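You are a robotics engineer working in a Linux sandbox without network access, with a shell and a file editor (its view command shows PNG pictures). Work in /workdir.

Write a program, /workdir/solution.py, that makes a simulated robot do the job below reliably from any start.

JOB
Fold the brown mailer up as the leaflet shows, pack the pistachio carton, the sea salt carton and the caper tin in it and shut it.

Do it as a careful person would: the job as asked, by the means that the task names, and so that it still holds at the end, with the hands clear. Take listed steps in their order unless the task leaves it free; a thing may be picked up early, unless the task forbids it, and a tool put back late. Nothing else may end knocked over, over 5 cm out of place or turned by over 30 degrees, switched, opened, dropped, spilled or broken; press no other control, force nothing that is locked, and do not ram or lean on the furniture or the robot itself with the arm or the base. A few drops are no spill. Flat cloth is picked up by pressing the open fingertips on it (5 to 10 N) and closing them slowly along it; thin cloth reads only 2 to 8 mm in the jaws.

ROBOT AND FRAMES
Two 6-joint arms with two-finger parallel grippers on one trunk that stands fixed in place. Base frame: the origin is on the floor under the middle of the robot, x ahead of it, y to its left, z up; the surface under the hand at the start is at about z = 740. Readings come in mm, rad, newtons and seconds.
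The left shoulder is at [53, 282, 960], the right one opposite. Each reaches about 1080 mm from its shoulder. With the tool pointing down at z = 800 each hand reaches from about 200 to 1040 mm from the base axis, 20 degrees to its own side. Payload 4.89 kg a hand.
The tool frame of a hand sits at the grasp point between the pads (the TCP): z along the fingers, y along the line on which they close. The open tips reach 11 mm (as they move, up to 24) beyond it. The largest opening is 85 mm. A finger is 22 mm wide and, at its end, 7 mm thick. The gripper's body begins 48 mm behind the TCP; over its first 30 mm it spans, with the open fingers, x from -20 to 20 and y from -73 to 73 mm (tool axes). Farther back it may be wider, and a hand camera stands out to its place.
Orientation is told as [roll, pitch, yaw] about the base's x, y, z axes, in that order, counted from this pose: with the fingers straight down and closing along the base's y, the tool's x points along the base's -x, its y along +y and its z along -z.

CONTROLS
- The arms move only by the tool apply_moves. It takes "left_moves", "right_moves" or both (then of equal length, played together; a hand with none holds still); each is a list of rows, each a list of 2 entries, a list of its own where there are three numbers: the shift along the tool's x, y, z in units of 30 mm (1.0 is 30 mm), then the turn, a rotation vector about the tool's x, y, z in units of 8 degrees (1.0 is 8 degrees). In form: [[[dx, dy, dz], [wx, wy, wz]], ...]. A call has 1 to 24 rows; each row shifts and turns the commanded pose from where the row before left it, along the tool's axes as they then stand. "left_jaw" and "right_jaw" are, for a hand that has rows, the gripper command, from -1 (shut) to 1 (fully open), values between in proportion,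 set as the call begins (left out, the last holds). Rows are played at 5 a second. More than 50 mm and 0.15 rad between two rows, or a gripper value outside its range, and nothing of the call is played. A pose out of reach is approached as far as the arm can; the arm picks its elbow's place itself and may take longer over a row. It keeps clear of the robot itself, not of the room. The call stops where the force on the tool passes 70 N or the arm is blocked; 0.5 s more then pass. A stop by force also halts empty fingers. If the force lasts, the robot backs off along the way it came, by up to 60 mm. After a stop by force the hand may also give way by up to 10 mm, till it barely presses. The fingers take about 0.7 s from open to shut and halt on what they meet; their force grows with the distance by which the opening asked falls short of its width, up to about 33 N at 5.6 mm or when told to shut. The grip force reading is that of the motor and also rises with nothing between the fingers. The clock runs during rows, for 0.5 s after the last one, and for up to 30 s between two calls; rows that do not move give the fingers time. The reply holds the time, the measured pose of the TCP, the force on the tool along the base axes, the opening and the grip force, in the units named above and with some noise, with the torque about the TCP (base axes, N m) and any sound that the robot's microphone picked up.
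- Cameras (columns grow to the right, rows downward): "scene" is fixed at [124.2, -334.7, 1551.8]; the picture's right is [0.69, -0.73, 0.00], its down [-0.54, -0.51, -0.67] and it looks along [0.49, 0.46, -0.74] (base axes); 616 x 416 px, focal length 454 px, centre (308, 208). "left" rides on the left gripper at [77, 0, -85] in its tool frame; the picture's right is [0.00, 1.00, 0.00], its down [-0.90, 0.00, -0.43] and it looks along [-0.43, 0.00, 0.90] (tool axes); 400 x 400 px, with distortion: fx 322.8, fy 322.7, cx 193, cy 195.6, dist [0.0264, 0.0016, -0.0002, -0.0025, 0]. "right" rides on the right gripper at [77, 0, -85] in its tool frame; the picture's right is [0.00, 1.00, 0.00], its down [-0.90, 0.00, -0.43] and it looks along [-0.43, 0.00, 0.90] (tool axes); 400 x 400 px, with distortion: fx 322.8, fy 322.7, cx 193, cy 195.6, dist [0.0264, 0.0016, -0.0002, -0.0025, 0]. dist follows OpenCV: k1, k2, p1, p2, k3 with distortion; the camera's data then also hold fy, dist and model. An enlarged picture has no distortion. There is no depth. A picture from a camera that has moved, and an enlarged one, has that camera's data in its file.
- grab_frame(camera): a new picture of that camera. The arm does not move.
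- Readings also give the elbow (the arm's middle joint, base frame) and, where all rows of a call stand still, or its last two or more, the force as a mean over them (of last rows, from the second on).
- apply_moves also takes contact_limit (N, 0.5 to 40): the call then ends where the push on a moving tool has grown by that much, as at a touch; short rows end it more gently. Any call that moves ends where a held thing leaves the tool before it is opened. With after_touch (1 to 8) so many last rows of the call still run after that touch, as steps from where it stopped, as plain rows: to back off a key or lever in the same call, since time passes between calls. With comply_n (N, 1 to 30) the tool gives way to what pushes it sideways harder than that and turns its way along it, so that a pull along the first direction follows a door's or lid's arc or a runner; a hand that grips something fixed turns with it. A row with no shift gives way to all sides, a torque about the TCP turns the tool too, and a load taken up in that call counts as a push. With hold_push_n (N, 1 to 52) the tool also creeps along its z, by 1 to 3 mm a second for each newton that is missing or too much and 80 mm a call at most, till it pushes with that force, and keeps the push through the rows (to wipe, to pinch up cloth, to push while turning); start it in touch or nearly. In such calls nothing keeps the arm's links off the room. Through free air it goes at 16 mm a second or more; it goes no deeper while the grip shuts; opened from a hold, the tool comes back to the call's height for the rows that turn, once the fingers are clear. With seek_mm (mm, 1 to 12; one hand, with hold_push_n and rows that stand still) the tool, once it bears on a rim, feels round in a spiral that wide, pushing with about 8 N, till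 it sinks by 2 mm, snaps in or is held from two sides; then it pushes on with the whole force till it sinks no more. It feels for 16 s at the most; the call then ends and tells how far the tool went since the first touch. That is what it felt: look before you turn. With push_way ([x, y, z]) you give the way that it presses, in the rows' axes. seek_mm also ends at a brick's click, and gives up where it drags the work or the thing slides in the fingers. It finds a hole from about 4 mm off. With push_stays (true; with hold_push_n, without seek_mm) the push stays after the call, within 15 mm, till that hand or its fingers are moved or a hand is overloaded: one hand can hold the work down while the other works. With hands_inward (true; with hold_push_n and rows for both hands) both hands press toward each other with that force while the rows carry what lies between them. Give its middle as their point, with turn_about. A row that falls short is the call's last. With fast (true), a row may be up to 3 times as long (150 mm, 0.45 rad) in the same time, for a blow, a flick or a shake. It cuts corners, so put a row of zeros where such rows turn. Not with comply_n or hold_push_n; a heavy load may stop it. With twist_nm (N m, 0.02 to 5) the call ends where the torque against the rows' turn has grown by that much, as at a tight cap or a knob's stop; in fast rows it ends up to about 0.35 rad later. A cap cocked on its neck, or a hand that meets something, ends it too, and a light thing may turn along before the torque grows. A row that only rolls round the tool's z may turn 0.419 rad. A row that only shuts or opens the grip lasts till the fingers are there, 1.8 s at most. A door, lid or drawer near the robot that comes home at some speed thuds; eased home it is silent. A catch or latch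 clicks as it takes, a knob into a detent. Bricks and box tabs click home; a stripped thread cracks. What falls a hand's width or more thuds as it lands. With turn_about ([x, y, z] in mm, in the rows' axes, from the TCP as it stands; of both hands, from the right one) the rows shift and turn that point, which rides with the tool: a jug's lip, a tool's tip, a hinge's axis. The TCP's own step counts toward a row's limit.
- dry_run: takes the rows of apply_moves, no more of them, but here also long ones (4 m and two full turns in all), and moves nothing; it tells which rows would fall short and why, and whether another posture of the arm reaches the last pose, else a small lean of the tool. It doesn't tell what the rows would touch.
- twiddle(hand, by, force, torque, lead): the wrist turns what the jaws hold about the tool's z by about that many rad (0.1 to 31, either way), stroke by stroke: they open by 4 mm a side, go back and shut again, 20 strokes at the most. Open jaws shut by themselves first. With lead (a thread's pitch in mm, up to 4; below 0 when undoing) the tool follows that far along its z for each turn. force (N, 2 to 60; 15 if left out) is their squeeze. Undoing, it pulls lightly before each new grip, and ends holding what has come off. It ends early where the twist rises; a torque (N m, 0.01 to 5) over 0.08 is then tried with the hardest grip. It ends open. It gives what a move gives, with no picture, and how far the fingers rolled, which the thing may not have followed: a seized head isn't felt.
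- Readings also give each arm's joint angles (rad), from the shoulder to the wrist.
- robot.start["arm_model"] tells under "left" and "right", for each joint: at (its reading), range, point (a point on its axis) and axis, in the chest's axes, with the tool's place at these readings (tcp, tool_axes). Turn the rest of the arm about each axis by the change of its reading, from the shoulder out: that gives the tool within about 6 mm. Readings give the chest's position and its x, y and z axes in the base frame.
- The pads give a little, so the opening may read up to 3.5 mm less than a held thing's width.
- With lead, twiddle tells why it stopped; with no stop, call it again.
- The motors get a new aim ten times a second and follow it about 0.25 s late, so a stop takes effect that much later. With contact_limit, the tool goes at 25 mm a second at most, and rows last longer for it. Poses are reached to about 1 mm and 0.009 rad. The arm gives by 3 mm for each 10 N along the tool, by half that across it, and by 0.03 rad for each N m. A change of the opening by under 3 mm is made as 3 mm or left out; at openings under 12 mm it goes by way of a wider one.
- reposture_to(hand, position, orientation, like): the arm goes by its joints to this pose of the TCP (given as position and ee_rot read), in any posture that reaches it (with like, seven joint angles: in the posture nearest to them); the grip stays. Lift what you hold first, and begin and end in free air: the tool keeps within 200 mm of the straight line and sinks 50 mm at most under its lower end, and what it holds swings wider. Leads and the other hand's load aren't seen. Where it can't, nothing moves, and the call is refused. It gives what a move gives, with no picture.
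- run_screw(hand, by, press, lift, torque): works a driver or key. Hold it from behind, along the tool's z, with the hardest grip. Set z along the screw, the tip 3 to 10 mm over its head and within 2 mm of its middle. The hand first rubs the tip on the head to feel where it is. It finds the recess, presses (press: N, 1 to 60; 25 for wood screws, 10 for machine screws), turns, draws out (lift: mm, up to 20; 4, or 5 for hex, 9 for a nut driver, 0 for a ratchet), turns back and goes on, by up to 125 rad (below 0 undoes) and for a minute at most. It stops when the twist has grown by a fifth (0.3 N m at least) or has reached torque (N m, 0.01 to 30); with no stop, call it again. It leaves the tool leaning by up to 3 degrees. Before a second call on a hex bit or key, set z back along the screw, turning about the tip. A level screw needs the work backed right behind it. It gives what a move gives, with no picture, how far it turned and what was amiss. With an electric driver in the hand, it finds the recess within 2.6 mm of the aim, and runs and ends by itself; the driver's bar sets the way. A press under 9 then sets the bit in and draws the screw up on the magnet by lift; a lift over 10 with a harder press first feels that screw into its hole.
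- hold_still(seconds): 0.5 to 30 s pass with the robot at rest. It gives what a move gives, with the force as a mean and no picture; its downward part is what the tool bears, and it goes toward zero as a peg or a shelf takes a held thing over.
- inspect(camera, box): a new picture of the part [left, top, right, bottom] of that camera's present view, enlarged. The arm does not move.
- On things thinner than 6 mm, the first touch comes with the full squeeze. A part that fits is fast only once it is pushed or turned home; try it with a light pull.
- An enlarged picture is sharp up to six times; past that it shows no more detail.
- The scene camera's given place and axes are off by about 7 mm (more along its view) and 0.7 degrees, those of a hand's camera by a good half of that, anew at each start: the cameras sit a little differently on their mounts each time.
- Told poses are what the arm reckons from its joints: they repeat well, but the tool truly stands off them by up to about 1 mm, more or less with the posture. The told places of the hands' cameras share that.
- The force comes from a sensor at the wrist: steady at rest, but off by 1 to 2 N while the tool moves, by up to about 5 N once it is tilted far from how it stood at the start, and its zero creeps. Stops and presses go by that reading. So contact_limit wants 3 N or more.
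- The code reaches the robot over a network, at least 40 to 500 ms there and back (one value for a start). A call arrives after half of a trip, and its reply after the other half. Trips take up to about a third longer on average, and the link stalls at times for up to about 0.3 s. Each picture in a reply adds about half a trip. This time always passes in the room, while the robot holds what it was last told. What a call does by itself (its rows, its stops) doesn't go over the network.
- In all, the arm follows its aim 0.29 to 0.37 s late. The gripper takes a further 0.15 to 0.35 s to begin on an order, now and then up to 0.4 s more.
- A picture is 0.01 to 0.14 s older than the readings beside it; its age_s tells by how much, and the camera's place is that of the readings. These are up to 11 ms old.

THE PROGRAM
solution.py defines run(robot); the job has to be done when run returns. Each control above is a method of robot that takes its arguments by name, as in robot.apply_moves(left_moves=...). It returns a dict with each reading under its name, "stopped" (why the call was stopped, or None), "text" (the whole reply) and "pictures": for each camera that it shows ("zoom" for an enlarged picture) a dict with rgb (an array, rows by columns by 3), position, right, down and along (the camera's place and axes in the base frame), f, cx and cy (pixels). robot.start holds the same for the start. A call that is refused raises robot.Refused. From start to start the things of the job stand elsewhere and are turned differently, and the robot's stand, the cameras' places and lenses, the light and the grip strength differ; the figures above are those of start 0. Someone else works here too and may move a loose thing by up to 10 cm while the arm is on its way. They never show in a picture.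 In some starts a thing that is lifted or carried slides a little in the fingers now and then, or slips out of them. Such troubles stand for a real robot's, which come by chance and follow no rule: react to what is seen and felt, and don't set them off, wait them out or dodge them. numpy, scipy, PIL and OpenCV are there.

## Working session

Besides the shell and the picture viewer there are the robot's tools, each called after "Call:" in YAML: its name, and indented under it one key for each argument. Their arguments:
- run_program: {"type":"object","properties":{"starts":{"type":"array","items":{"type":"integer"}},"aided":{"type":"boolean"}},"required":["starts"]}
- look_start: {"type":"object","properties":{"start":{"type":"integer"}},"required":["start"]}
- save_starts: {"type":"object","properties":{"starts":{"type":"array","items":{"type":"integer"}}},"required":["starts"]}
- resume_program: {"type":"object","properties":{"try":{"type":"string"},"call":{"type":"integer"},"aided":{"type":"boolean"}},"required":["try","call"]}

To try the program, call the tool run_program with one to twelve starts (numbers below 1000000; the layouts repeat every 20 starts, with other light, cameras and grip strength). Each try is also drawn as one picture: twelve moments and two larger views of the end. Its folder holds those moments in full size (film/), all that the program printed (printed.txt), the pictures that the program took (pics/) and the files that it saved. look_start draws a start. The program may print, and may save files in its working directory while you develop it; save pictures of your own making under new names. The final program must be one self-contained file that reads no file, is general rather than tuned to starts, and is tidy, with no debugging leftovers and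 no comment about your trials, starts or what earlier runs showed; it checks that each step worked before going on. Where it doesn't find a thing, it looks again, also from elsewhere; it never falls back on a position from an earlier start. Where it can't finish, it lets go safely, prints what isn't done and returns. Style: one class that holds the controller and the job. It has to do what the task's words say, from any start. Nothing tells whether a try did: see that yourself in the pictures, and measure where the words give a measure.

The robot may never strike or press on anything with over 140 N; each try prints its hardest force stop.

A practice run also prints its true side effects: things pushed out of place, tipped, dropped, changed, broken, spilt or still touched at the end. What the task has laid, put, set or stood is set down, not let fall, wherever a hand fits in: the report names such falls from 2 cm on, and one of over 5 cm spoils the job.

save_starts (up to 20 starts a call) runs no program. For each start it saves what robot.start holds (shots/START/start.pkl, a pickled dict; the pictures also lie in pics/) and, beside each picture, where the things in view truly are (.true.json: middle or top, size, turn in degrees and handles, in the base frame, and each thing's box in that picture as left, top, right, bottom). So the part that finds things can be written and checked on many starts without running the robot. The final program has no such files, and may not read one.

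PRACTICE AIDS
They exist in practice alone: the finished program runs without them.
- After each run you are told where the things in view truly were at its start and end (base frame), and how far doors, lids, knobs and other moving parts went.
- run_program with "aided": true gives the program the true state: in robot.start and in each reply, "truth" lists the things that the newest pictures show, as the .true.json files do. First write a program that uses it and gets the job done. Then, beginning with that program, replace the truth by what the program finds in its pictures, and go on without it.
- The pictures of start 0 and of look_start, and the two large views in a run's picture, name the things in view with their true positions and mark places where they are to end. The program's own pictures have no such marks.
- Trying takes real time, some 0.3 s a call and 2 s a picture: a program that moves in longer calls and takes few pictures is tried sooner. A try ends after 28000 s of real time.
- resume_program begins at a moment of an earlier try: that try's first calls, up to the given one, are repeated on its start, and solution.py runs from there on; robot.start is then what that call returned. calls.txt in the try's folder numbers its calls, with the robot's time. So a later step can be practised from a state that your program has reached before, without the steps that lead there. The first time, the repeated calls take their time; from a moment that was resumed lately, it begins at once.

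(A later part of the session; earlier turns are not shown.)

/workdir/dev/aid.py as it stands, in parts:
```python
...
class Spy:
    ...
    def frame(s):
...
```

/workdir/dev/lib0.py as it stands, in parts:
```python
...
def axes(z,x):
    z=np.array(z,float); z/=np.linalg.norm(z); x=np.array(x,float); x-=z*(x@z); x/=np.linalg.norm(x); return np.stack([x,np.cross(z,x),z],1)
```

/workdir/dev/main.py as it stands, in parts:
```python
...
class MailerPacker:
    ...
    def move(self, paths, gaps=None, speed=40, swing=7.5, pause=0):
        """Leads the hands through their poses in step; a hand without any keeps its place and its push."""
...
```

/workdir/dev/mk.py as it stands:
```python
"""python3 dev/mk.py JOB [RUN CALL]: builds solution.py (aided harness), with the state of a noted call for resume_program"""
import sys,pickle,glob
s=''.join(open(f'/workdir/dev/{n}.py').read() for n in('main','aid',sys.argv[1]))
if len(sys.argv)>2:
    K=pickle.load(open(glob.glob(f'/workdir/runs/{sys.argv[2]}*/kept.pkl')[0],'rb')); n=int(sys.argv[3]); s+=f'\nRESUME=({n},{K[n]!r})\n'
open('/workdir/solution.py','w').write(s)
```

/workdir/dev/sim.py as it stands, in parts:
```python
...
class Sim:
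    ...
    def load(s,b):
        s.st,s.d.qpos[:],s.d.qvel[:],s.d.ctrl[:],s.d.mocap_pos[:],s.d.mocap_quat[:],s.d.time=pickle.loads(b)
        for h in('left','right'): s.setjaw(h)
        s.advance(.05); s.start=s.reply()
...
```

View /workdir/tmp/a.png

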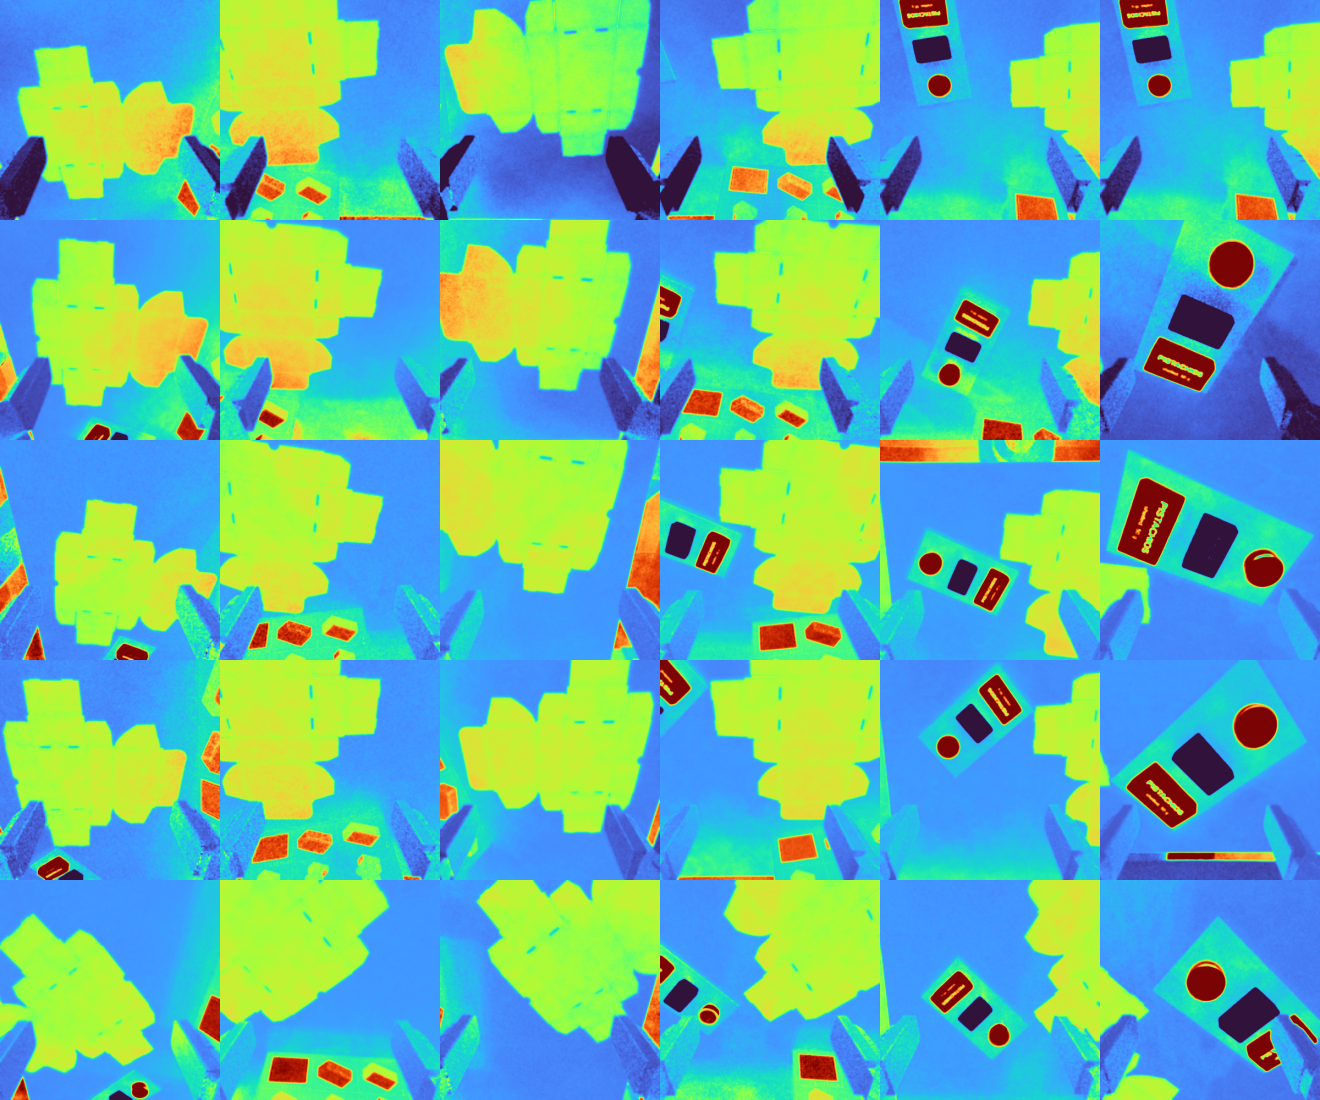

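```bash
cd /workdir && cat > dev/head.py <<'E'
"""Folds a flat mailer, packs three goods into it and shuts it.

Lengths are in mm and angles in degrees. The mailer's frame lies on the table under the middle of its
floor: X runs to the right along the front wall, Y toward the lid, Z up. Things are found by fitting
their outlines to the pictures; for the mailer the fit also tells how far each crease is folded.
"""
from itertools import product

import cv2
import numpy as np
from scipy.optimize import least_squares
from scipy.spatial.transform import Rotation

HANDS = ("left", "right")
SIDE = {"left": -1, "right": 1}
OTHER = {"left": "right", "right": "left"}
TABLE = 740.0
TABLE_AREA = ((225, -530), (950, 750))
CARD = 2.6
BOARD = 8.0
GOODS = {"pistachio carton": (95, 50, 22), "sea salt carton": (75, 45, 20), "caper tin": (52, 52, 20)}

# Panels of the blank: parent, place of the crease, and the outline as far as it lies right of the middle.
MIDDLE_PANELS = {
    "floor": (None, 0, [(103.3, -64), (103.3, 64)]),
    "front wall": ("floor", -64, [(101.3, -132.3), (101.3, -64)]),
    "back wall": ("floor", 64, [(101.3, 64), (101.3, 132.3)]),
    "lid": ("back wall", 132, [(93, 132), (93, 257)]),
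    "tuck flap": ("lid", 256.5, [(87.7, 256.5), (87.7, 298), (82, 311.5), (74.5, 317), (66, 318.5)]),
}
SIDE_PANELS = {
    "front ear": ("front wall", 99.9, [(100, -130), (136, -127.8), (160.7, -114), (160.7, -67.3), (100, -67.3)]),
    "back ear": ("back wall", 99.9, [(100, 67.3), (160.7, 67.3), (160.7, 114), (136, 127.8), (100, 130)]),
    "lid wing": ("lid", 91.8, [(92, 135.5), (107, 138), (123, 147.7), (142.5, 171.5), (151.3, 186.5),
                               (151.3, 228.5), (92, 250)]),
    "outer wall": ("floor", 103.3, [(103.3, -65.5), (171.2, -65.5), (171.2, 65.5), (103.3, 65.5)]),
    "wall top": ("outer wall", 171.2, [(171.2, -61.3), (178, -61.3), (178, 61.3), (171.2, 61.3)]),
    "inner wall": ("wall top", 178, [(178, -61.3), (245, -58), (245, 58), (178, 61.3)]),
}
PLACE = ("x", "y", "yaw")


def sin(angle):
    return np.sin(np.radians(angle))


def cos(angle):
    return np.cos(np.radians(angle))


def shift(x=0.0, y=0.0, z=0.0):
    pose = np.eye(4)
    pose[:3, 3] = x, y, z
    return pose


def turn(x=0.0, y=0.0, z=0.0):
    pose = np.eye(4)
    pose[:3, :3] = cv2.Rodrigues(np.radians([x, y, z]).astype(float))[0]
    return pose


def step_between(a, b):
    """Shift and rotation vector that lead from pose a to pose b, in a's axes."""
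    d = np.linalg.solve(a, b)
    return d[:3, 3], Rotation.from_matrix(d[:3, :3]).as_rotvec(degrees=True)


def carry(pose, points):
    return np.asarray(points, float) @ pose[:3, :3].T + pose[:3, 3]


def heading(pose):
    return np.degrees(np.arctan2(pose[1, 0], pose[0, 0]))


def wrap(angle, period=360):
    return (angle + period / 2) % period - period / 2


E
cat > dev/see.py <<'E'
    # ---------------------------------------------------------------- seeing

    @staticmethod
    def trace(corners, thickness):
        """Spots along a convex outline, each with three more: along the rim, outward, and on the upper face."""
        corners = np.c_[corners, np.zeros(len(corners))]
        spots = []
        for a, b in zip(corners, np.roll(corners, -1, 0)):
            length = np.linalg.norm(b - a)
            outward = np.cross((b - a) / length, (0, 0, 1))
            outward *= np.sign(outward @ (a - corners.mean(0)))
            offsets = np.array([(0, 0, 0), (b - a) / length, outward, (0, 0, thickness / 2)])
            shares = np.linspace(0.01, 0.99, int(length / 6) + 2)
            spots += [a + (b - a) * share + offsets for share in shares]
        return np.array(spots)

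    def draw_up(self):
        """Parts of each thing, as name: (parent, point on the crease, axis of the crease, rim)."""
        blank = {}
        for name, (parent, y, half) in MIDDLE_PANELS.items():
            rim = self.trace(half + [(-x, y) for x, y in half[::-1]], CARD)
            blank[name] = (parent, np.array((0, y)), np.array((np.sign(y), 0)), rim)
        for (hand, side), (name, (parent, x, corners)) in product(SIDE.items(), SIDE_PANELS.items()):
            parent = parent if parent in MIDDLE_PANELS else f"{hand} {parent}"
            rim = self.trace(np.array(corners) * (side, 1), CARD)
            blank[f"{hand} {name}"] = (parent, np.array((side * x, 0)), np.array((0, -side)), rim)
        parts = {"mailer": blank}
        for name, (length, width, height) in GOODS.items():
            around = np.arange(0, 360, 15)
            unit = np.c_[cos(around), sin(around)] if length == width else np.array([(1, -1), (1, 1), (-1, 1), (-1, -1)])
            parts[name] = {name: (None, None, None, self.trace(unit * (length / 2, width / 2), height))}
        return parts

    def rims(self, thing, values):
        """The rims of a thing's parts in the base frame."""
        poses = {}
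        for name, (parent, crease, axis, rim) in self.parts[thing].items():
            if parent is None:
                poses[name] = shift(values["x"], values["y"], TABLE + values["z"] + rim[0, 3, 2]) @ turn(z=values["yaw"])
            else:
                poses[name] = poses[parent] @ shift(*crease) @ turn(*axis * values[name]) @ shift(*-crease)
        return [carry(poses[name], part[3]) for name, part in self.parts[thing].items()]

    @staticmethod
    def project(view, points, mount=None):
        """Columns, rows and depths of points; `mount` tells how the camera sits off its given place."""
        mount = view["mount"] if mount is None else mount
        local = carry(np.linalg.inv(view["pose"] @ shift(*mount[:3]) @ turn(*mount[3:])), points)
        return view["centre"] + view["focal"] * local[..., :2] / np.maximum(local[..., 2:], 10), local[..., 2]

    def cover(self, view, solids, scale=1):
        """Mask of what convex solids cover in a picture."""
        mask = np.zeros(view["seen"][::scale, ::scale].shape, np.uint8)
        pixels, depth = self.project(view, np.concatenate(solids))
        pixels, cuts = np.rint(pixels * 16 / scale).astype(np.int32), np.cumsum([len(solid) for solid in solids])
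        for spots, ahead in zip(np.split(pixels, cuts), np.split(depth > 10, cuts)):
            if ahead.any():
                cv2.fillConvexPoly(mask, cv2.convexHull(spots[ahead]), 1, shift=4)
        return mask

    def silhouette(self, view, rims, scale=1):
        return self.cover(view, [np.r_[rim[:, 3], 2 * rim[:, 0] - rim[:, 3]] for rim in rims], scale)

    def gripper_solids(self, hand, whole):
        gap = self.state[hand + "_finger_gap"]
        tip, inner = self.tip_reach(gap), gap / 2 - 4
        boxes = [((-60, 48), (-48, 48), (-45, -330)), ((40, 102), (-20, 20), (-80, -130))] if whole else []
        for way in (-1, 1):
            boxes += [((-16, 16), (way * inner, way * (inner + 21)), (tip + 5, tip - 40)),
                      ((-22, 22), (way * inner, way * 78), (tip - 35, -90))]
        return [carry(self.measured(hand), list(product(*box))) for box in boxes]

    def view(self, camera, picture=None):
        """A picture with its camera, the pixels that count, and how much each looks like each thing (0 to 1)."""
        picture = picture or self.robot.grab_frame(camera=camera)["pictures"][camera]
        focal, centre = (picture["f"], picture.get("fy", picture["f"])), (picture["cx"], picture["cy"])
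        lens = np.array([(focal[0], 0, centre[0]), (0, focal[1], centre[1]), (0, 0, 1)])
        rgb = cv2.undistort(np.asarray(picture["rgb"], np.float32), lens, np.array(picture.get("dist", np.zeros(5))))
        light = np.log(cv2.GaussianBlur(rgb, (0, 0), 0.7) + 4)
        red, yellow = light[..., 0] - light[..., 1], light[..., 1] - light[..., 2]
        pale = (rgb[..., 1] > 110) & (abs(yellow - 0.04) < 0.12) & (abs(red) < 0.15)
        if camera not in self.white and pale.mean() > 0.1:
            self.white[camera] = np.median(red[pale]), np.median(yellow[pale])
        white = self.white.get(camera, (0.03, 0.06))
        red, yellow = red - white[0], yellow - white[1]
        looks = {"pistachio carton": np.minimum(-red / 0.3, yellow / 0.2),
                 "sea salt carton": np.minimum(-red / 0.4, -yellow / 0.4),
                 "caper tin": np.minimum((yellow - 1.5 * np.maximum(red, 0)) / 0.6, 1 + red / 0.15)}
        looks = {name: np.clip(look, 0, 1) for name, look in looks.items()}
        looks["mailer"] = np.where(np.max(list(looks.values()), 0) > 0.5, 0.5, np.clip(yellow / 0.22, -0.3, 4))
        pose = np.eye(4)
        pose[:3] = np.column_stack([picture[key] for key in ("right", "down", "along", "position")])
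        view = {"camera": camera, "pose": pose, "mount": self.mounts[camera], "focal": np.array(focal),
                "centre": np.array(centre), "looks": looks, "seen": rgb.max(2) > 18}
        rows, columns = np.indices(red.shape)
        rays = np.dstack([(columns - centre[0]) / focal[0], (rows - centre[1]) / focal[1], np.ones(red.shape)]) @ pose[:3, :3].T
        view["ground"] = pose[:2, 3] + rays[..., :2] * (pose[2, 3] - TABLE) / np.maximum(-rays[..., 2:], 1e-3)
        hands = [solid for hand in HANDS for solid in self.gripper_solids(hand, hand != camera)]
        on_table = np.all((view["ground"] > TABLE_AREA[0]) & (view["ground"] < TABLE_AREA[1]), 2)
        view["seen"] &= on_table & (self.cover(view, hands) == 0)
        view["seen"] = np.pad(view["seen"][4:-4, 4:-4], 4)
        return view

    def overlap(self, thing, views, values, scale=4):
        """How much more of the thing's colour than of others its silhouette covers."""
        rims, total = self.rims(thing, values), 0
        for view in views:
            votes = (np.clip(view["looks"][thing][::scale, ::scale], 0.2, 0.9) - 0.55) * view["seen"][::scale, ::scale]
            total += np.sum(votes * self.silhouette(view, rims, scale))
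        return total * scale ** 2

    def climb(self, thing, views, values, steps):
        """Shifts and turns a thing by ever smaller steps while its overlap grows; returns overlap and values."""
        best = self.overlap(thing, views, values)
        for step in steps:
            before = -np.inf
            while best > before:
                before = best
                for key, way in product(PLACE, (-1, 1)):
                    trial = {**values, key: values[key] + way * step * (0.4 if key == "yaw" else 1)}
                    score = self.overlap(thing, views, trial)
                    if score > best:
                        best, values = score, trial
        return best, values

    def match_edges(self, thing, view, rims, reach):
        """Seeks the thing's edge across its silhouette: which spots, their normals, the edge's offset along these."""
        pixels, depth = self.project(view, np.concatenate(rims))
        spot, along, outward, upward = (pixels[:, i] - (i > 0) * pixels[:, 0] for i in range(4))
        normal = along[:, ::-1] * (1, -1) / np.maximum(np.linalg.norm(along, axis=1, keepdims=True), 1e-9)
        normal *= np.sign(np.sum(normal * outward, 1, keepdims=True))
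        spot = spot + upward * np.sign(np.sum(normal * upward, 1, keepdims=True))

        def across(picture, offsets):
            where = (spot[:, None] + normal[:, None] * np.reshape(offsets, (-1, 1))).astype(np.float32)
            return cv2.remap(picture.astype(np.float32), where, None, cv2.INTER_LINEAR)

        free = across(self.silhouette(view, rims), (2.5, 4, 6)).max(1) < 0.3
        shown = free & (across(view["seen"], (-5, 0, 5)).min(1) > 0.99) & (depth[:, 0] > 40)
        offsets = np.arange(-reach, reach + 0.1, 0.25)
        look = view["looks"][thing]
        drop = sum(across(look, offsets - d) - across(look, offsets + d) for d in (1, 2, 3)) / 3
        peak = np.argmax(np.tanh(1.5 * drop) + 0.3 * drop - 0.01 * abs(offsets), 1)
        found = (drop[np.arange(len(peak)), peak] > 0.4) & (abs(offsets[peak]) < reach)
        return shown, shown & found, normal, np.sum(normal * spot, 1) + offsets[peak]

    def refine(self, thing, views, values, slack, calibrate=False):
        """Fits the values named in `slack` (with how far each may be off) to the edges in the pictures.

        Returns them and the share of the silhouette along which an edge was found.
        """
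        cameras = sorted({view["camera"] for view in views}) if calibrate else []
        spread = np.r_[list(slack.values()), (3, 3, 3, 0.4, 0.4, 0.4) * len(cameras)]

        def unpack(offsets):
            offsets = offsets * spread
            mounts = dict(zip(cameras, offsets[len(slack):].reshape(-1, 6)))
            return {**values, **{key: values[key] + offset for key, offset in zip(slack, offsets)}}, mounts

        def misses(offsets, matches):
            trial, mounts = unpack(offsets)
            spots, errors = np.concatenate(self.rims(thing, trial)), [2 * offsets]
            for view, (_, used, normal, edge) in zip(views, matches):
                pixels = self.project(view, spots[used][:, ::3], mounts.get(view["camera"]))[0]
                middle, face = np.sum(pixels * normal[used, None], 2).T
                errors.append(middle + abs(face - middle) - edge[used])
            return np.concatenate(errors)

        offsets, fitted = np.zeros(len(spread)), values
        for reach in (12, 7, 4, 3):
            matches = [self.match_edges(thing, view, self.rims(thing, fitted), reach) for view in views]
            offsets = least_squares(misses, offsets, args=(matches,), loss="cauchy", f_scale=reach / 4, max_nfev=12).x
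            fitted, mounts = unpack(offsets)
            for camera, mount in mounts.items():
                self.mounts[camera][:] = mount
        shown, used = np.sum([self.match_edges(thing, view, self.rims(thing, fitted), 3)[:2] for view in views], (0, 2))
        return fitted, used / max(shown, 25)

    def search(self, thing, views, values):
        """Tries the thing, at all headings, wherever its colour shows; returns the best place."""
        spots = np.concatenate([view["ground"][view["seen"] & (view["looks"][thing] > 0.7)] for view in views])
        if len(spots) < 20:
            return values
        seeds = [{**values, "x": x, "y": y, "yaw": yaw} for yaw in range(0, 360, 30)
                 for x, y in [np.median(spots, 0), *spots[len(spots) // 16::len(spots) // 8]]]
        seeds.sort(key=lambda seed: -self.overlap(thing, views, seed))
        seeds = [values, *{seed["yaw"]: seed for seed in seeds[::-1]}.values()]
        rough = sorted((self.climb(thing, views, seed, (30, 15)) for seed in seeds), key=lambda pair: -pair[0])
        return max((self.climb(thing, views, seed, (8, 4)) for _, seed in rough[:4]), key=lambda pair: pair[0])[1]

E
cat > dev/vt.py <<'E'
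import pickle,time,sys
src=open('/workdir/dev/head.py').read()+'''
class V:
    def __init__(self):
        self.parts=self.draw_up(); self.white={}; self.mounts={c:np.zeros(6) for c in HANDS+('scene',)}; self.state={h+'_finger_gap':85 for h in HANDS}
    def measured(self,h): return self.P[h]
    @staticmethod
    def tip_reach(gap): return np.sqrt(57.15 ** 2 - (gap / 2 - 5.5) ** 2) - 32.9
'''+open('/workdir/dev/see.py').read()
exec(src); np.set_printoptions(precision=2,suppress=True,linewidth=200)
def over(v,view,pic,thing,val,size=400):
    lens=np.array([(view['focal'][0],0,view['centre'][0]),(0,view['focal'][1],view['centre'][1]),(0,0,1)])
    im=cv2.undistort(np.asarray(pic['rgb'])[...,::-1].copy(),lens,np.array(pic.get('dist',np.zeros(5)))); im[~view['seen']]//=2
    k=size/im.shape[1]; im=cv2.resize(im,None,fx=k,fy=k,interpolation=cv2.INTER_AREA if k<1 else cv2.INTER_CUBIC)
    R=v.rims(thing,val); sh,us,n,e=v.match_edges(thing,view,R,3); P,d=v.project(view,np.concatenate(R)[:,0])
    for p,a,b,dd in zip(P,sh,us,d):
        if dd>10: cv2.circle(im,tuple(int(x) for x in np.rint((p+.5)*k-.5)),1 if a else 0,(0,200,0) if b else (0,0,255) if a else (255,0,0),-1)
    return im
E
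cat > tmp/t1.py <<'E'
exec(open('/workdir/dev/vt.py').read())
for s in range(20):
    S=pickle.load(open(f'shots/{s}/start.pkl','rb')); v=V(); v.P={h:shift(*S[h+'_position'])@turn(y=180) for h in HANDS}
    import json,glob
    T={t['name']:t for f in glob.glob(f'shots/{s}/**/*.true.json',recursive=True) for t in (lambda j:j if isinstance(j,list) else j['things'])(json.load(open(f)))}
    t=time.time(); W=[v.view(c,p) for c,p in S['pictures'].items()]
    val=dict.fromkeys([*v.parts['mailer'],'x','y','z','yaw'],0.)
    val=v.search('mailer',W,val); m=T['brown mailer']; o=''
    for g in GOODS:
        a=v.search(g,W,dict(x=0,y=0,z=8,yaw=0)); o+=str(np.array([a['x'],a['y']])-T[g]['centre'][:2]) if g in T else ' ? '
    print(s,np.array([val['x']-m['centre'][0],val['y']-m['centre'][1],wrap(val['yaw']-m['yaw'])]).round(),o,round(time.time()-t,1))
E
python3 tmp/t1.py
```

```text
0 [-4. -2.  0.] [-149.47 -319.61][ 5.75 -0.76][-559.  244.] 2.1
1 [-1. -1. -0.] [-4.2  -1.45][-3.41 -1.66][-563.  291.] 2.2
2 [1. 2. 1.] [ -51.44 -294.72][3.36 7.58][2.24 2.76] 2.1
3 [-1.  2. -0.] [ 281.81 -212.91][-409.  250.][-328.  224.] 2.0
4 [-9.  3. -0.] [  72.69 -198.66][-6.16  0.59][-3.43  6.84] 2.2
5 [ 2. -1.  0.] [0.06 0.62][ 0.02 -2.31][-630.  103.] 2.4
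6 [1. 4. 0.] [-0.81  7.13][-2.01  7.88][9.24 4.3 ] 2.3
7 [-6. -0. -0.] [-12.05 -38.55][-13.65  -2.69][  1.1  -10.52] 1.9
8 [-7.  0. -0.] [-3.1  -1.59][ 1.46 -1.3 ][ 0.57 -3.07] 2.1
9 [-5. -3.  1.] [ -44.79 -253.46][-614.  129.][-234.71 -454.63] 2.4
10 [ 1. -4.  1.] [ 314.9  -140.67][11.61 21.09][-566.  164.] 1.9
11 [-2.  5. -1.] [3.98 2.46][8.78 3.2 ][-447.  271.] 2.1
12 [ 0. -0.  0.] [ 2.72 -4.83][ 1.93 -5.21][-637.  187.] 2.1
13 [-7.  3.  0.] [-121.17 -384.63][-1.98 -1.7 ][ 1.93 -0.2 ] 2.0
14 [-5.  2.  0.] [  -9.81 -184.29][-3.3  18.53][ -13.03 -351.03] 2.5
15 [-2.  2. -1.] [-208.79 -272.19][ 6.82 -4.63][ 6.68 -3.85] 1.8
16 [-3.  3.  0.] [16.87 -3.88][-1.66  0.63][ 3.1  -3.13] 2.0
17 [-5. -1. -1.] [-2.56 -3.28][-9.11 -0.91][-409.  249.] 2.1
18 [-0.  3. -0.] [-5.41 -4.81][  0.05 -18.34][-352.   33.] 2.1
19 [-5.  0.  0.] [-11.69   6.99][-11.77   0.53][-8.98  2.98] 1.9
```

```bash
cd /workdir && cat >> dev/vt.py <<'E'
PIV={'back wall':(0,64),'front wall':(0,-64),'left outer wall':(-103.3,0),'right outer wall':(103.3,0)}
FLAT={'back wall':(0,98),'lid':(0,194.5),'front wall':(0,-98),'tuck flap':(0,287.3)}; ROOT={'lid':'back wall','tuck flap':'back wall'}
for sn,sg in(('left',-1),('right',1)):
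    for n,(x,y,r) in {'back ear':(128.7,96.8,'back wall'),'front ear':(128.7,-96.8,'front wall'),'outer wall':(137.4,0,0),'wall top':(174.8,0,0),'inner wall':(211.6,0,0),'lid wing':(117.3,195.3,'back wall')}.items():
        FLAT[sn+' '+n]=(sg*x,y); ROOT[sn+' '+n]=r or sn+' outer wall'
def tframe(c):
    A=[0j]; B=[complex(*c['']['centre'][:2])]
    for n,p in PIV.items():
        if n in c: A.append(complex(*p)); B.append(complex(*c[n]['pivot'][:2]))
    for n,p in FLAT.items():
        r=ROOT.get(n,n)
        if n in c and r in c and abs(c[r]['now'])<2 and abs(c[n]['now'])<2: A.append(complex(*p)); B.append(complex(*c[n]['centre'][:2]))
    A=np.array(A);B=np.array(B); a=np.angle(np.sum((B-B.mean())*np.conj(A-A.mean()))) if len(A)>2 else np.radians(c['']['yaw']); o=B.mean()-A.mean()*np.exp(1j*a)
    return np.array([o.real,o.imag,np.degrees(a)])
E
cat > tmp/t2.py <<'E'
exec(open('/workdir/dev/vt.py').read())
rows=[]
for s in (16,7,2,11,4):
    D=pickle.load(open(f'runs/026_start{s}/views.pkl','rb')); v=V(); W=[]
    for tag,pics,v.P,T in D: W.append([v.view(h,pics[h]) for h in HANDS])
    tr=tframe(D[2][3]); E=lambda a:np.array([a['x']-tr[0],a['y']-tr[1],wrap(a['yaw']-tr[2])])
    val=dict.fromkeys([*v.parts['mailer'],'x','y','z','yaw'],0.); t=time.time()
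    val=v.search('mailer',W[0],val); sl=dict(x=20,y=20,yaw=10)
    a,q=v.refine('mailer',W[1],val,sl); print(s,'raw',E(a),round(q,2),round(time.time()-t,1)); t=time.time()
    a,q=v.refine('mailer',W[1]+W[2],val,sl,True); print('  cal',E(a),round(q,2),round(time.time()-t,1),v.mounts['left'],v.mounts['right'])
    for w in W[0]+W[3]: b,q=v.refine('mailer',[w],a,sl); print('    ',E(b),round(q,2),end='')
    print(); ims=[over(v,W[i][j],D[i][1][HANDS[j]],'mailer',a) for i,j in((0,0),(2,1))]
    for i,g in enumerate(GOODS):
        b=v.search(g,W[3][1:],dict(x=0,y=0,z=8,yaw=0)); b,q=v.refine(g,W[3][1:],b,sl); G=lambda b:np.array([b['x']-T[g]['centre'][0],b['y']-T[g]['centre'][1],wrap(b['yaw']-T[g]['yaw'],180)])
        print('    ',g,G(b),round(q,2),end='')
        if 4+i<len(W):
            b,q=v.refine(g,W[4+i][1:],b,sl); print(G(b),round(q,2),end='')
        print()
        if i==0: j=min(4,len(W)-1); ims.append(over(v,W[j][1],D[j][1]['right'],g,b))
    rows.append(np.hstack(ims))
cv2.imwrite('tmp/a.png',np.vstack(rows[:3]))
E
python3 tmp/t2.py
```

```text
16 raw [ 1.55 -0.05 -0.44] 0.73 1.2
  cal [ 0.79 -0.06 -0.06] 0.99 0.4 [-0.83  1.2   5.3  -0.31 -0.37  0.14] [-0.33  1.23 -1.26 -0.09  0.04 -0.21]
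     [ 0.23 -0.48 -0.09] 0.99     [ 0.46 -0.46  0.02] 0.98     [ 0.73 -0.48  0.03] 1.0     [ 0.89  0.07 -0.12] 1.0
     pistachio carton [ 0.21 -0.26 -0.51] 0.97
     sea salt carton [ 0.85 -0.2   0.37] 0.91
     caper tin [  1.18  -2.21 -24.66] 0.83
7 raw [6.06 0.99 0.86] 0.79 1.1
  cal [ 0.92  0.57 -0.02] 0.99 0.4 [-2.84 -0.4  -2.62 -0.51 -0.13  0.61] [ 3.75  0.25 -2.9  -0.12  0.43  0.39]
     [ 1.39  0.12 -0.03] 0.98     [ 0.65  0.78 -0.01] 0.97     [1.05 0.44 0.09] 1.0     [1.13 1.65 0.02] 1.0
     pistachio carton [ 1.43 -0.81  0.31] 0.96[0.63 1.18 0.4 ] 0.98
     sea salt carton [-550.  231.  -63.] 0.0[-550.  231.  -63.] 0.0
     caper tin [  3.29  -2.24 -63.71] 0.44
2 raw [ 2.34 -1.7   0.54] 0.55 1.1
  cal [ 0.51  0.35 -0.07] 0.99 0.4 [ 0.77 -3.24  4.96 -0.08 -0.46  0.37] [-4.58 -5.57  6.64 -0.02  0.06  0.48]
     [ 0.26 -0.13 -0.08] 0.98     [ 0.85 -1.09 -0.01] 0.97     [ 0.38 -0.19  0.02] 0.98     [ 0.47  0.86 -0.06] 0.99
     pistachio carton [ 2.99 -0.91  2.65] 0.83[-0.48  0.99 -0.26] 0.94
     sea salt carton [ 2.13 -3.02 -1.35] 0.76[-2.    0.47 -0.03] 0.76
     caper tin [ 4.82 -6.88 -6.5 ] 0.73
11 raw [2.35 0.13 0.08] 0.91 1.0
  cal [ 0.88 -0.56  0.06] 0.98 0.5 [ 0.99 -1.24 -0.6  -0.21 -0.22  0.02] [-0.38 -5.23 -3.31 -0.32  0.26 -0.04]
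     [ 1.19 -1.72  0.14] 0.98     [1.06 0.07 0.05] 0.98     [ 0.7  -1.39  0.2 ] 1.0     [-0.42  0.67  0.1 ] 1.0
     pistachio carton [-0.49 -1.53  0.46] 0.98[-0.31  1.52  0.66] 0.96
     sea salt carton [ 0.1  -0.77 -0.28] 0.87[-1.02  2.16 -0.45] 0.83
     caper tin [  0.11  -1.98 -67.98] 0.97
4 raw [ 0.54 -5.01 -0.1 ] 0.76 1.2
  cal [ 0.21 -0.01 -0.01] 0.97 0.4 [ 0.96  1.39  6.86  0.06 -0.04  0.23] [-0.84  1.16  3.47 -0.44  0.09 -0.01]
     [-0.06 -0.49 -0.08] 0.98     [0.19 0.2  0.01] 0.97     [-0.04 -0.44 -0.09] 0.97     [-1.46  1.23  0.33] 0.99
     pistachio carton [ 0.54 -2.09  0.48] 0.94[ 0.34 -0.04  0.52] 0.94
     sea salt carton [0.32 1.38 0.08] 0.85[0.7  1.14 2.56] 0.76
     caper tin [  2.61  -0.44 -27.79] 0.71[  2.95   1.19 -18.99] 0.58
```

View /workdir/tmp/a.png

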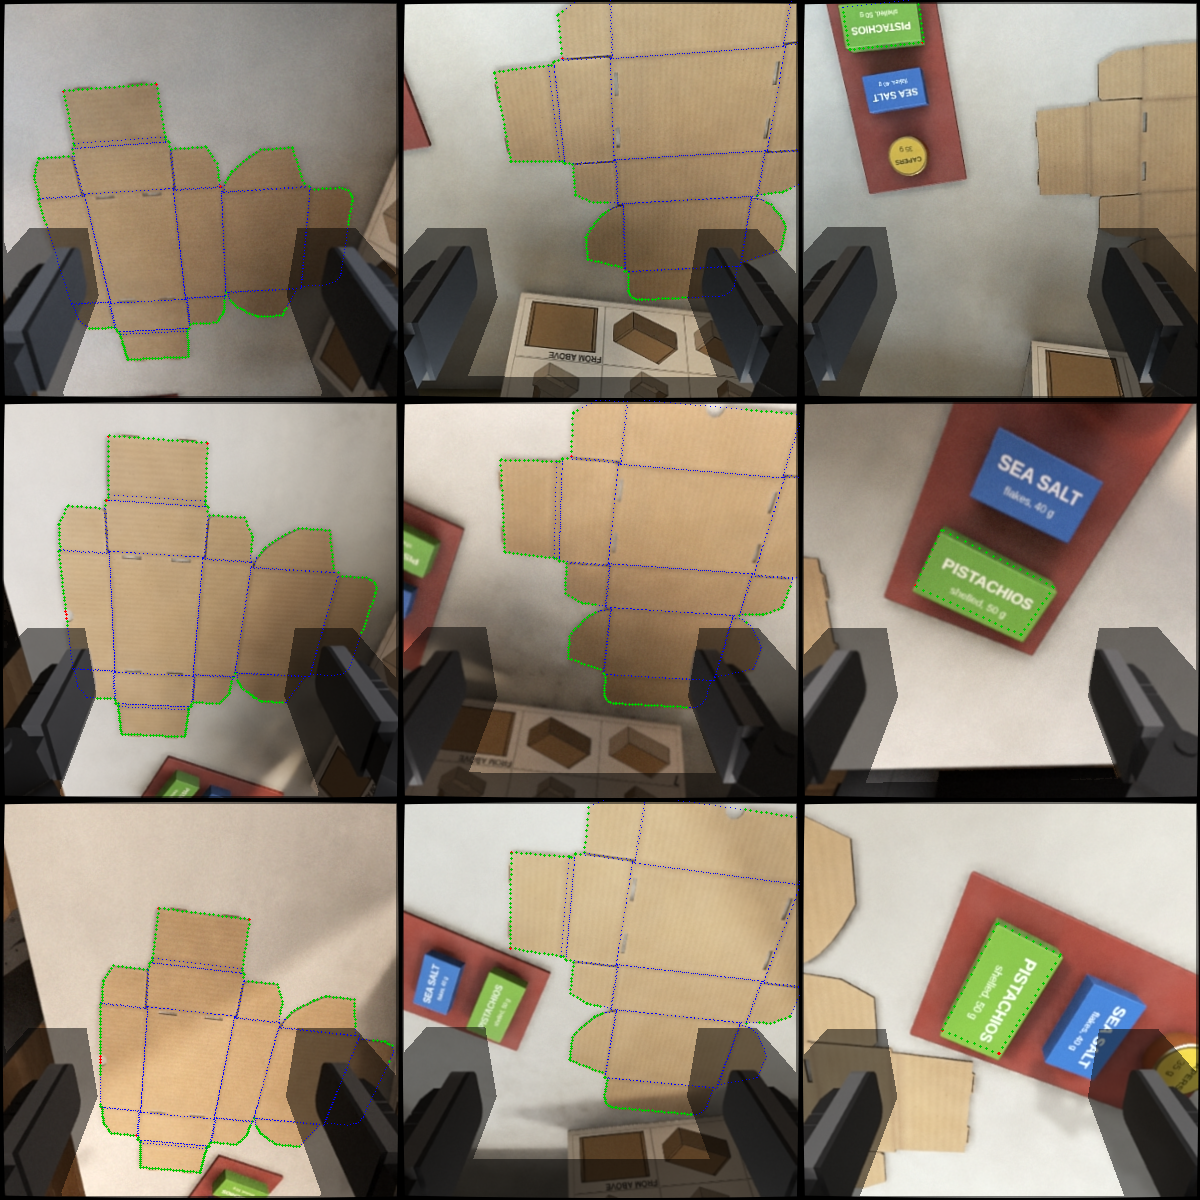

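```bash
cd /workdir && cat > tmp/t3.py <<'E'
exec(open('/workdir/dev/vt.py').read())
ims=[]; RES=[]
for s in (16,7,2,11,4):
    D=pickle.load(open(f'runs/026_start{s}/views.pkl','rb')); v=V(); W=[]
    for tag,pics,v.P,T in D: W.append([v.view(h,pics[h]) for h in HANDS])
    tr=tframe(D[2][3]); val=dict.fromkeys([*v.parts['mailer'],'z'],0.); val.update(zip(PLACE,tr))
    v.refine('mailer',W[0]+W[1]+W[2]+W[3],val,dict(x=.01),True)
    for w in W[0]+W[1]+W[2]:
        R=v.rims('mailer',val); sh,us,n,e=v.match_edges('mailer',w,R,3); P=v.project(w,np.concatenate(R))[0]; m=np.sum(P*n[:,None],2)
        RES.append(np.where(us,(e-m[:,0]-abs(m[:,3]-m[:,0]))/(m[:,2]-m[:,0]),np.nan))
    o=''
    for g in GOODS:
        p=v.project(W[3][1],np.array(T[g]['centre'])+[0,0,10])[0].astype(int); a=np.asarray(D[3][1]['right']['rgb'])[max(0,p[1]-12):p[1]+12,p[0]-12:p[0]+12].reshape(-1,3); c=np.median(a,0); l=np.log(c+4); o+=f' {c} {l[:2]-l[1:]-v.white["right"]}'
    print(s,o)
    for g in list(GOODS)[1:]:
        p=v.project(W[-1][1],np.array(T[g]['centre']))[0]; ims.append(cv2.resize(cv2.getRectSubPix(np.asarray(D[-1][1]['right']['rgb'])[...,::-1].copy(),(150,150),tuple(p)),(260,260),interpolation=cv2.INTER_CUBIC))
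cv2.imwrite('tmp/a.png',np.vstack([np.hstack(ims[0::2]),np.hstack(ims[1::2])]))
import warnings; warnings.simplefilter('ignore')
M=np.nanmedian(RES,0); i=0
for n,p in v.parts['mailer'].items():
    r=p[3]; m=M[i:i+len(r)]; i+=len(r); d=np.round(r[:,2]-r[:,0],2); o=''
    for k in np.unique(d,axis=0):
        sel=(d==k).all(1)
        if np.isfinite(m[sel]).sum()>1: o+=f' ({r[sel,0,0].mean():.0f},{r[sel,0,1].mean():.0f}):{np.nanmedian(m[sel]):.1f}'
    print(n,o)
E
python3 tmp/t3.py
```

```text
16  [126.  187.   94.5] [-0.38  0.61] [ 73. 121. 197.] [-0.48 -0.53] [203. 179.  81.] [0.13 0.72]
7  [144.  177.  104.5] [-0.25  0.46] [ 95.  116.5 164. ] [-0.24 -0.39] [231.5 192.   87. ] [0.14 0.71]
2  [159. 207. 108.] [-0.27  0.59] [102. 148. 219.] [-0.37 -0.43] [234. 213.  90.] [0.08 0.79]
11  [153.5 196.  105. ] [-0.27  0.53] [104. 142. 200.] [-0.33 -0.41] [226. 197.  89.] [0.11 0.69]
4  [162.  199.5  99. ] [-0.28  0.61] [103.  141.5 201. ] [-0.38 -0.42] [239. 202.  87.] [0.09 0.74]
floor 
front wall  (0,-132):0.0
back wall 
lid  (-93,194):0.9 (0,257):0.0 (93,194):1.0
tuck flap  (-88,277):-0.3 (-85,305):-0.2 (-78,314):-0.2 (-70,318):0.0 (-0,318):0.4 (70,318):0.0 (78,314):0.0 (85,305):-0.2 (88,277):-0.3
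left front ear  (-161,-91):-0.5 (-148,-121):-0.1 (-118,-129):0.0
left back ear  (-161,91):-0.6 (-148,121):-0.4 (-118,129):0.0
left lid wing  (-151,208):-0.0 (-147,179):-1.3 (-133,160):-1.3 (-115,143):-1.1 (-122,239):0.6
left outer wall  (-171,0):1.1 (-137,-66):-0.3 (-137,66):-0.5
left wall top  (-175,-61):0.0 (-175,61):0.0
left inner wall  (-245,0):0.0 (-212,-60):0.0 (-212,60):0.0
right front ear  (118,-129):0.0 (148,-121):-0.3 (161,-91):-0.8
right back ear  (118,129):0.0 (148,121):-0.3 (161,91):-0.8
right lid wing  (122,239):0.6 (115,143):-1.0 (133,160):-1.3 (147,179):-1.4 (151,208):-0.6
right outer wall  (137,-66):-0.2 (137,66):-0.4 (171,0):1.1
right wall top  (175,-61):0.3 (175,61):0.0
right inner wall  (212,-60):0.0 (212,60):0.0 (245,0):0.0
```

View /workdir/tmp/a.png

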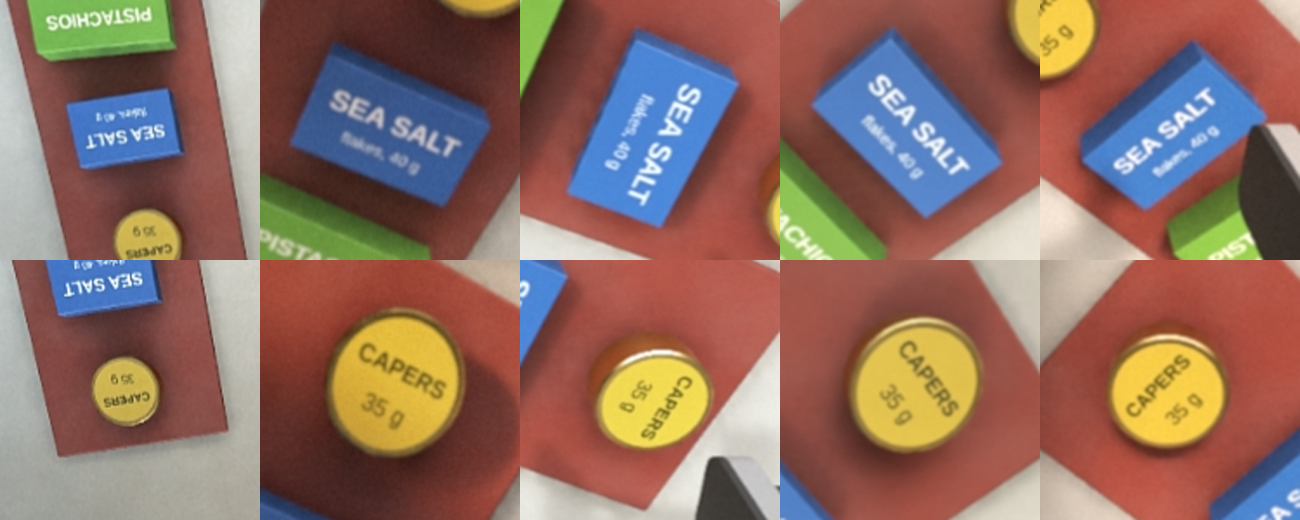

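```bash
cd /workdir && cat > dev/j6.py <<'E'
def job(p):
    I=shift(z=740)
    p.move({'right':p.pose((450,-220,200),(0,0),-90,85,frame=I)})
    def test(x,y,yaw,lean,show=False):
        g=p.pose((0,0,4),(0,-lean),gap=50,frame=shift(x,y,748)@turn(z=yaw)); P=[p.aim['right'],shift(450-x,-220-y,150)@g,shift(z=110)@g,g]
        r=p.robot.dry_run(right_moves=[[(d/30).tolist(),(w/8).tolist()] for d,w in map(step_between,P,P[1:])])
        if show: print({k:v for k,v in r.items() if k!='truth'})
        return r['text'].replace('\n',' ')[:150]
    test(450,-220,-90,0,True); test(200,-400,-90,0,True)
    for x,y in((285,-318),(250,-330),(260,-250),(300,-400),(230,-150)):
        for yaw,lean in((-174,0),(-174,8),(-174,20),(6,8),(6,-8),(6,-20),(-90,8),(-90,-10),(-90,17)):
            print(x,y,yaw,lean,test(x,y,yaw,lean))
    for x,y in((340,-145),(364,-305),(328,-224),(392,-206)):
        for yaw,lean in((-81,17),(-139,17),(-49,8)): print(x,y,yaw,lean,test(x,y,yaw,lean))
E
python3 dev/mk.py j6
```

```text
(no output)
```

Call:
run_program:
  starts: [16]
  aided: true

```text
start 16: the program ran to its end; ended at 9 s after 60 calls; force stops 0; side effects: none; picture: runs/027_start16/film.png
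truly, at the start (base frame, mm): brown mailer middle [429.0, 128.0, 741.0], turned -86.0 degrees; pistachio carton middle [285.0, -318.0, 759.0], turned -84.0 degrees; brown mailer inside top [433.0, 129.0, 743.0], turned -86.0 degrees; sea salt carton middle [364.0, -305.0, 758.0], turned -81.0 degrees; caper tin middle [448.0, -292.0, 758.0], turned -81.0 degrees; brown mailer back wall middle [527.0, 135.0, 741.0], turned to -0.0 degrees (shut 90.0, open 0.0); brown mailer lid middle [623.0, 142.0, 741.0], turned to 0.0 degrees (shut 90.0, open 0.0); brown mailer right back ear middle [535.0, 7.0, 741.0], turned to 0.0 degrees (shut 90.0, open 0.0); brown mailer right lid wing middle [632.0, 25.0, 741.0], turned to 0.0 degrees (shut 90.0, open 0.0); brown mailer right outer wall middle [439.0, -9.0, 741.0], turned to 0.0 degrees (shut 90.0, open 0.0); brown mailer left back ear middle [517.0, 263.0, 741.0], turned to 0.0 degrees (shut 90.0, open 0.0); brown mailer tuck flap middle [716.0, 148.0, 741.0], turned to -0.0 degrees (shut 90.0, open 0.0); brown mailer left lid wing middle [616.0, 259.0, 741.0], turned to 0.0 degrees (shut 90.0, open 0.0); brown mailer right wall top middle [441.0, -46.0, 741.0], turned to 0.0 degrees (shut 90.0, open 0.0); red parts board middle [364.0, -305.0, 744.0], turned -81.0 degrees; brown mailer right inner wall middle [444.0, -83.0, 741.0], turned to 0.0 degrees (shut 90.0, open 0.0)
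truly, at the end (base frame, mm): brown mailer middle [429.0, 128.0, 741.0], turned -86.0 degrees; pistachio carton middle [285.0, -318.0, 759.0], turned -84.0 degrees; brown mailer inside top [433.0, 129.0, 743.0], turned -86.0 degrees; sea salt carton middle [364.0, -305.0, 758.0], turned -81.0 degrees; caper tin middle [448.0, -292.0, 758.0], turned -81.0 degrees; red parts board middle [364.0, -305.0, 744.0], turned -81.0 degrees; brown mailer back wall middle [527.0, 135.0, 741.0], turned to -0.0 degrees (shut 90.0, open 0.0); brown mailer right inner wall middle [444.0, -83.0, 741.0], turned to 0.0 degrees (shut 90.0, open 0.0); brown mailer lid middle [623.0, 142.0, 741.0], turned to 0.0 degrees (shut 90.0, open 0.0); brown mailer right back ear middle [535.0, 7.0, 741.0], turned to 0.0 degrees (shut 90.0, open 0.0); brown mailer right lid wing middle [632.0, 25.0, 741.0], turned to 0.0 degrees (shut 90.0, open 0.0); brown mailer right wall top middle [441.0, -46.0, 741.0], turned to 0.0 degrees (shut 90.0, open 0.0); brown mailer right outer wall middle [439.0, -9.0, 741.0], turned to 0.0 degrees (shut 90.0, open 0.0); brown mailer left back ear middle [517.0, 263.0, 741.0], turned to 0.0 degrees (shut 90.0, open 0.0); brown mailer tuck flap middle [716.0, 148.0, 741.0], turned to -0.0 degrees (shut 90.0, open 0.0); brown mailer left lid wing middle [616.0, 259.0, 741.0], turned to 0.0 degrees (shut 90.0, open 0.0)
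truly, parts that move: brown mailer back wall turns from 90 (shut) to 0 (open) degrees: -0 at the start, -0 to -0 on the way, -0 at the end; brown mailer lid turns from 90 (shut) to 0 (open) degrees: 0 at the start, 0 to 0 on the way, 0 at the end; brown mailer right back ear turns from 90 (shut) to 0 (open) degrees: 0 at the start, 0 to 0 on the way, 0 at the end; brown mailer right lid wing turns from 90 (shut) to 0 (open) degrees: 0 at the start, 0 to 0 on the way, 0 at the end; brown mailer right outer wall turns from 90 (shut) to 0 (open) degrees: 0 at the start, 0 to 0 on the way, 0 at the end; brown mailer left back ear turns from 90 (shut) to 0 (open) degrees: 0 at the start, 0 to 0 on the way, 0 at the end; brown mailer tuck flap turns from 90 (shut) to 0 (open) degrees: -0 at the start, -0 to -0 on the way, -0 at the end; brown mailer left lid wing turns from 90 (shut) to 0 (open) degrees: 0 at the start, 0 to 0 on the way, 0 at the end
```

```bash
cd /workdir && grep -v '^ *$' runs/027*/printed.txt | cut -c1-600 | awk 'NR<4{print;next}{print substr($0,1,135)}' | grep -v '!!'
```

```text
{'stopped': None, 'text': 'every row is in reach', 'every row is in reach': '', 'pictures': {}}
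{'stopped': None, 'text': "right hand would fall short: row 2, 3 (row 2: the arm would meet the robot's body; short by 83.0 mm and 0.0 
285 -318 -174 0 right hand would fall short: row 3 (row 3: the arm would meet the robot's body; short by 55.0 mm and 0.0 rad; no clear 
285 -318 -174 8 right hand would fall short: row 3 (row 3: the arm would meet the robot's body; short by 37.0 mm and 0.0 rad; no clear 
285 -318 -174 20 every row is in reach
285 -318 6 8 right hand would fall short: row 3 (row 3: the arm would meet the robot's body; short by 61.0 mm and 0.0 rad; another post
285 -318 6 -8 right hand would fall short: row 3 (row 3: the arm would meet the robot's body; short by 37.0 mm and 0.0 rad; no clear po
285 -318 6 -20 every row is in reach
285 -318 -90 8 right hand would fall short: row 3 (row 3: the arm would meet the robot's body; short by 102.0 mm and 0.0 rad; another p
285 -318 -90 -10 every row is in reach
285 -318 -90 17 right hand would fall short: row 2, 3 (row 2: the arm would meet the robot's body; short by 43.0 mm and 0.0 rad; no cle
250 -330 -174 0 right hand would fall short: row 3 (row 3: the arm would meet the robot's body; short by 89.0 mm and 0.0 rad; another p
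250 -330 -174 8 right hand would fall short: row 3 (row 3: the arm would meet the robot's body; short by 82.0 mm and 0.0 rad; another p
250 -330 -174 20 right hand would fall short: row 3 (row 3: the arm would meet the robot's body; short by 57.0 mm and 0.0 rad; no clear
250 -330 6 8 right hand would fall short: row 2, 3 (row 2: the arm would meet the robot's body; short by 17.0 mm and 0.0 rad; another p
250 -330 6 -8 right hand would fall short: row 3 (row 3: the arm would meet the robot's body; short by 82.0 mm and 0.0 rad; another pos
250 -330 6 -20 right hand would fall short: row 3 (row 3: the arm would meet the robot's body; short by 57.0 mm and 0.0 rad; no clear p
250 -330 -90 8 right hand would fall short: row 2, 3 (row 2: the arm would meet the robot's body; short by 35.0 mm and 0.0 rad; no clea
250 -330 -90 -10 right hand would fall short: row 3 (row 3: the arm would meet the robot's body; short by 34.0 mm and 0.0 rad; no clear
250 -330 -90 17 right hand would fall short: row 2, 3 (row 2: the arm would meet the robot's body; short by 74.0 mm and 0.0 rad; no cle
260 -250 -174 0 right hand would fall short: row 3 (row 3: the arm would meet the robot's body; short by 31.0 mm and 0.0 rad; no clear 
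260 -250 -174 8 every row is in reach
260 -250 -174 20 every row is in reach
260 -250 6 8 right hand would fall short: row 3 (row 3: the arm would meet the robot's body; short by 60.0 mm and 0.0 rad; no clear pos
260 -250 6 -8 every row is in reach
260 -250 6 -20 every row is in reach
260 -250 -90 8 right hand would fall short: row 3 (row 3: the arm would meet the robot's body; short by 82.0 mm and 0.0 rad; another po
260 -250 -90 -10 every row is in reach
260 -250 -90 17 right hand would fall short: row 2, 3 (row 2: the arm would meet the robot's body; short by 21.0 mm and 0.0 rad; anothe
300 -400 -174 0 right hand would fall short: row 3 (row 3: the arm would meet the robot's body; short by 63.0 mm and 0.0 rad; another p
300 -400 -174 8 right hand would fall short: row 3 (row 3: the arm would meet the robot's body; short by 69.0 mm and 0.0 rad; another p
300 -400 -174 20 right hand would fall short: row 3 (row 3: the arm would meet the robot's body; short by 66.0 mm and 0.0 rad; no clear
300 -400 6 8 right hand would fall short: row 3 (row 3: the arm would meet the robot's body; short by 50.0 mm and 0.0 rad; no clear pos
300 -400 6 -8 right hand would fall short: row 3 (row 3: the arm would meet the robot's body; short by 69.0 mm and 0.0 rad; another pos
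300 -400 6 -20 right hand would fall short: row 3 (row 3: the arm would meet the robot's body; short by 66.0 mm and 0.0 rad; no clear p
300 -400 -90 8 right hand would fall short: row 3 (row 3: the arm would meet the robot's body; short by 105.0 mm and 0.0 rad; another p
300 -400 -90 -10 every row is in reach
300 -400 -90 17 right hand would fall short: row 2, 3 (row 2: the arm would meet the robot's body; short by 67.0 mm and 0.0 rad; no cle
230 -150 -174 0 every row is in reach
230 -150 -174 8 every row is in reach
230 -150 -174 20 right hand would fall short: row 3 (row 3: the arm would meet the robot's body; short by 3.0 mm and 0.0 rad; no clear 
230 -150 6 8 every row is in reach
230 -150 6 -8 every row is in reach
230 -150 6 -20 right hand would fall short: row 3 (row 3: the arm would meet the robot's body; short by 3.0 mm and 0.0 rad; no clear po
230 -150 -90 8 every row is in reach
230 -150 -90 -10 every row is in reach
230 -150 -90 17 every row is in reach
340 -145 -81 17 every row is in reach
340 -145 -139 17 every row is in reach
340 -145 -49 8 every row is in reach
364 -305 -81 17 right hand would fall short: row 3 (row 3: the arm would meet the robot's body; short by 83.0 mm and 0.0 rad; another p
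364 -305 -139 17 every row is in reach
364 -305 -49 8 every row is in reach
328 -224 -81 17 right hand would fall short: row 3 (row 3: the arm would meet the robot's body; short by 50.0 mm and 0.0 rad; no clear 
328 -224 -139 17 every row is in reach
328 -224 -49 8 every row is in reach
392 -206 -81 17 every row is in reach
392 -206 -139 17 every row is in reach
392 -206 -49 8 every row is in reach
```

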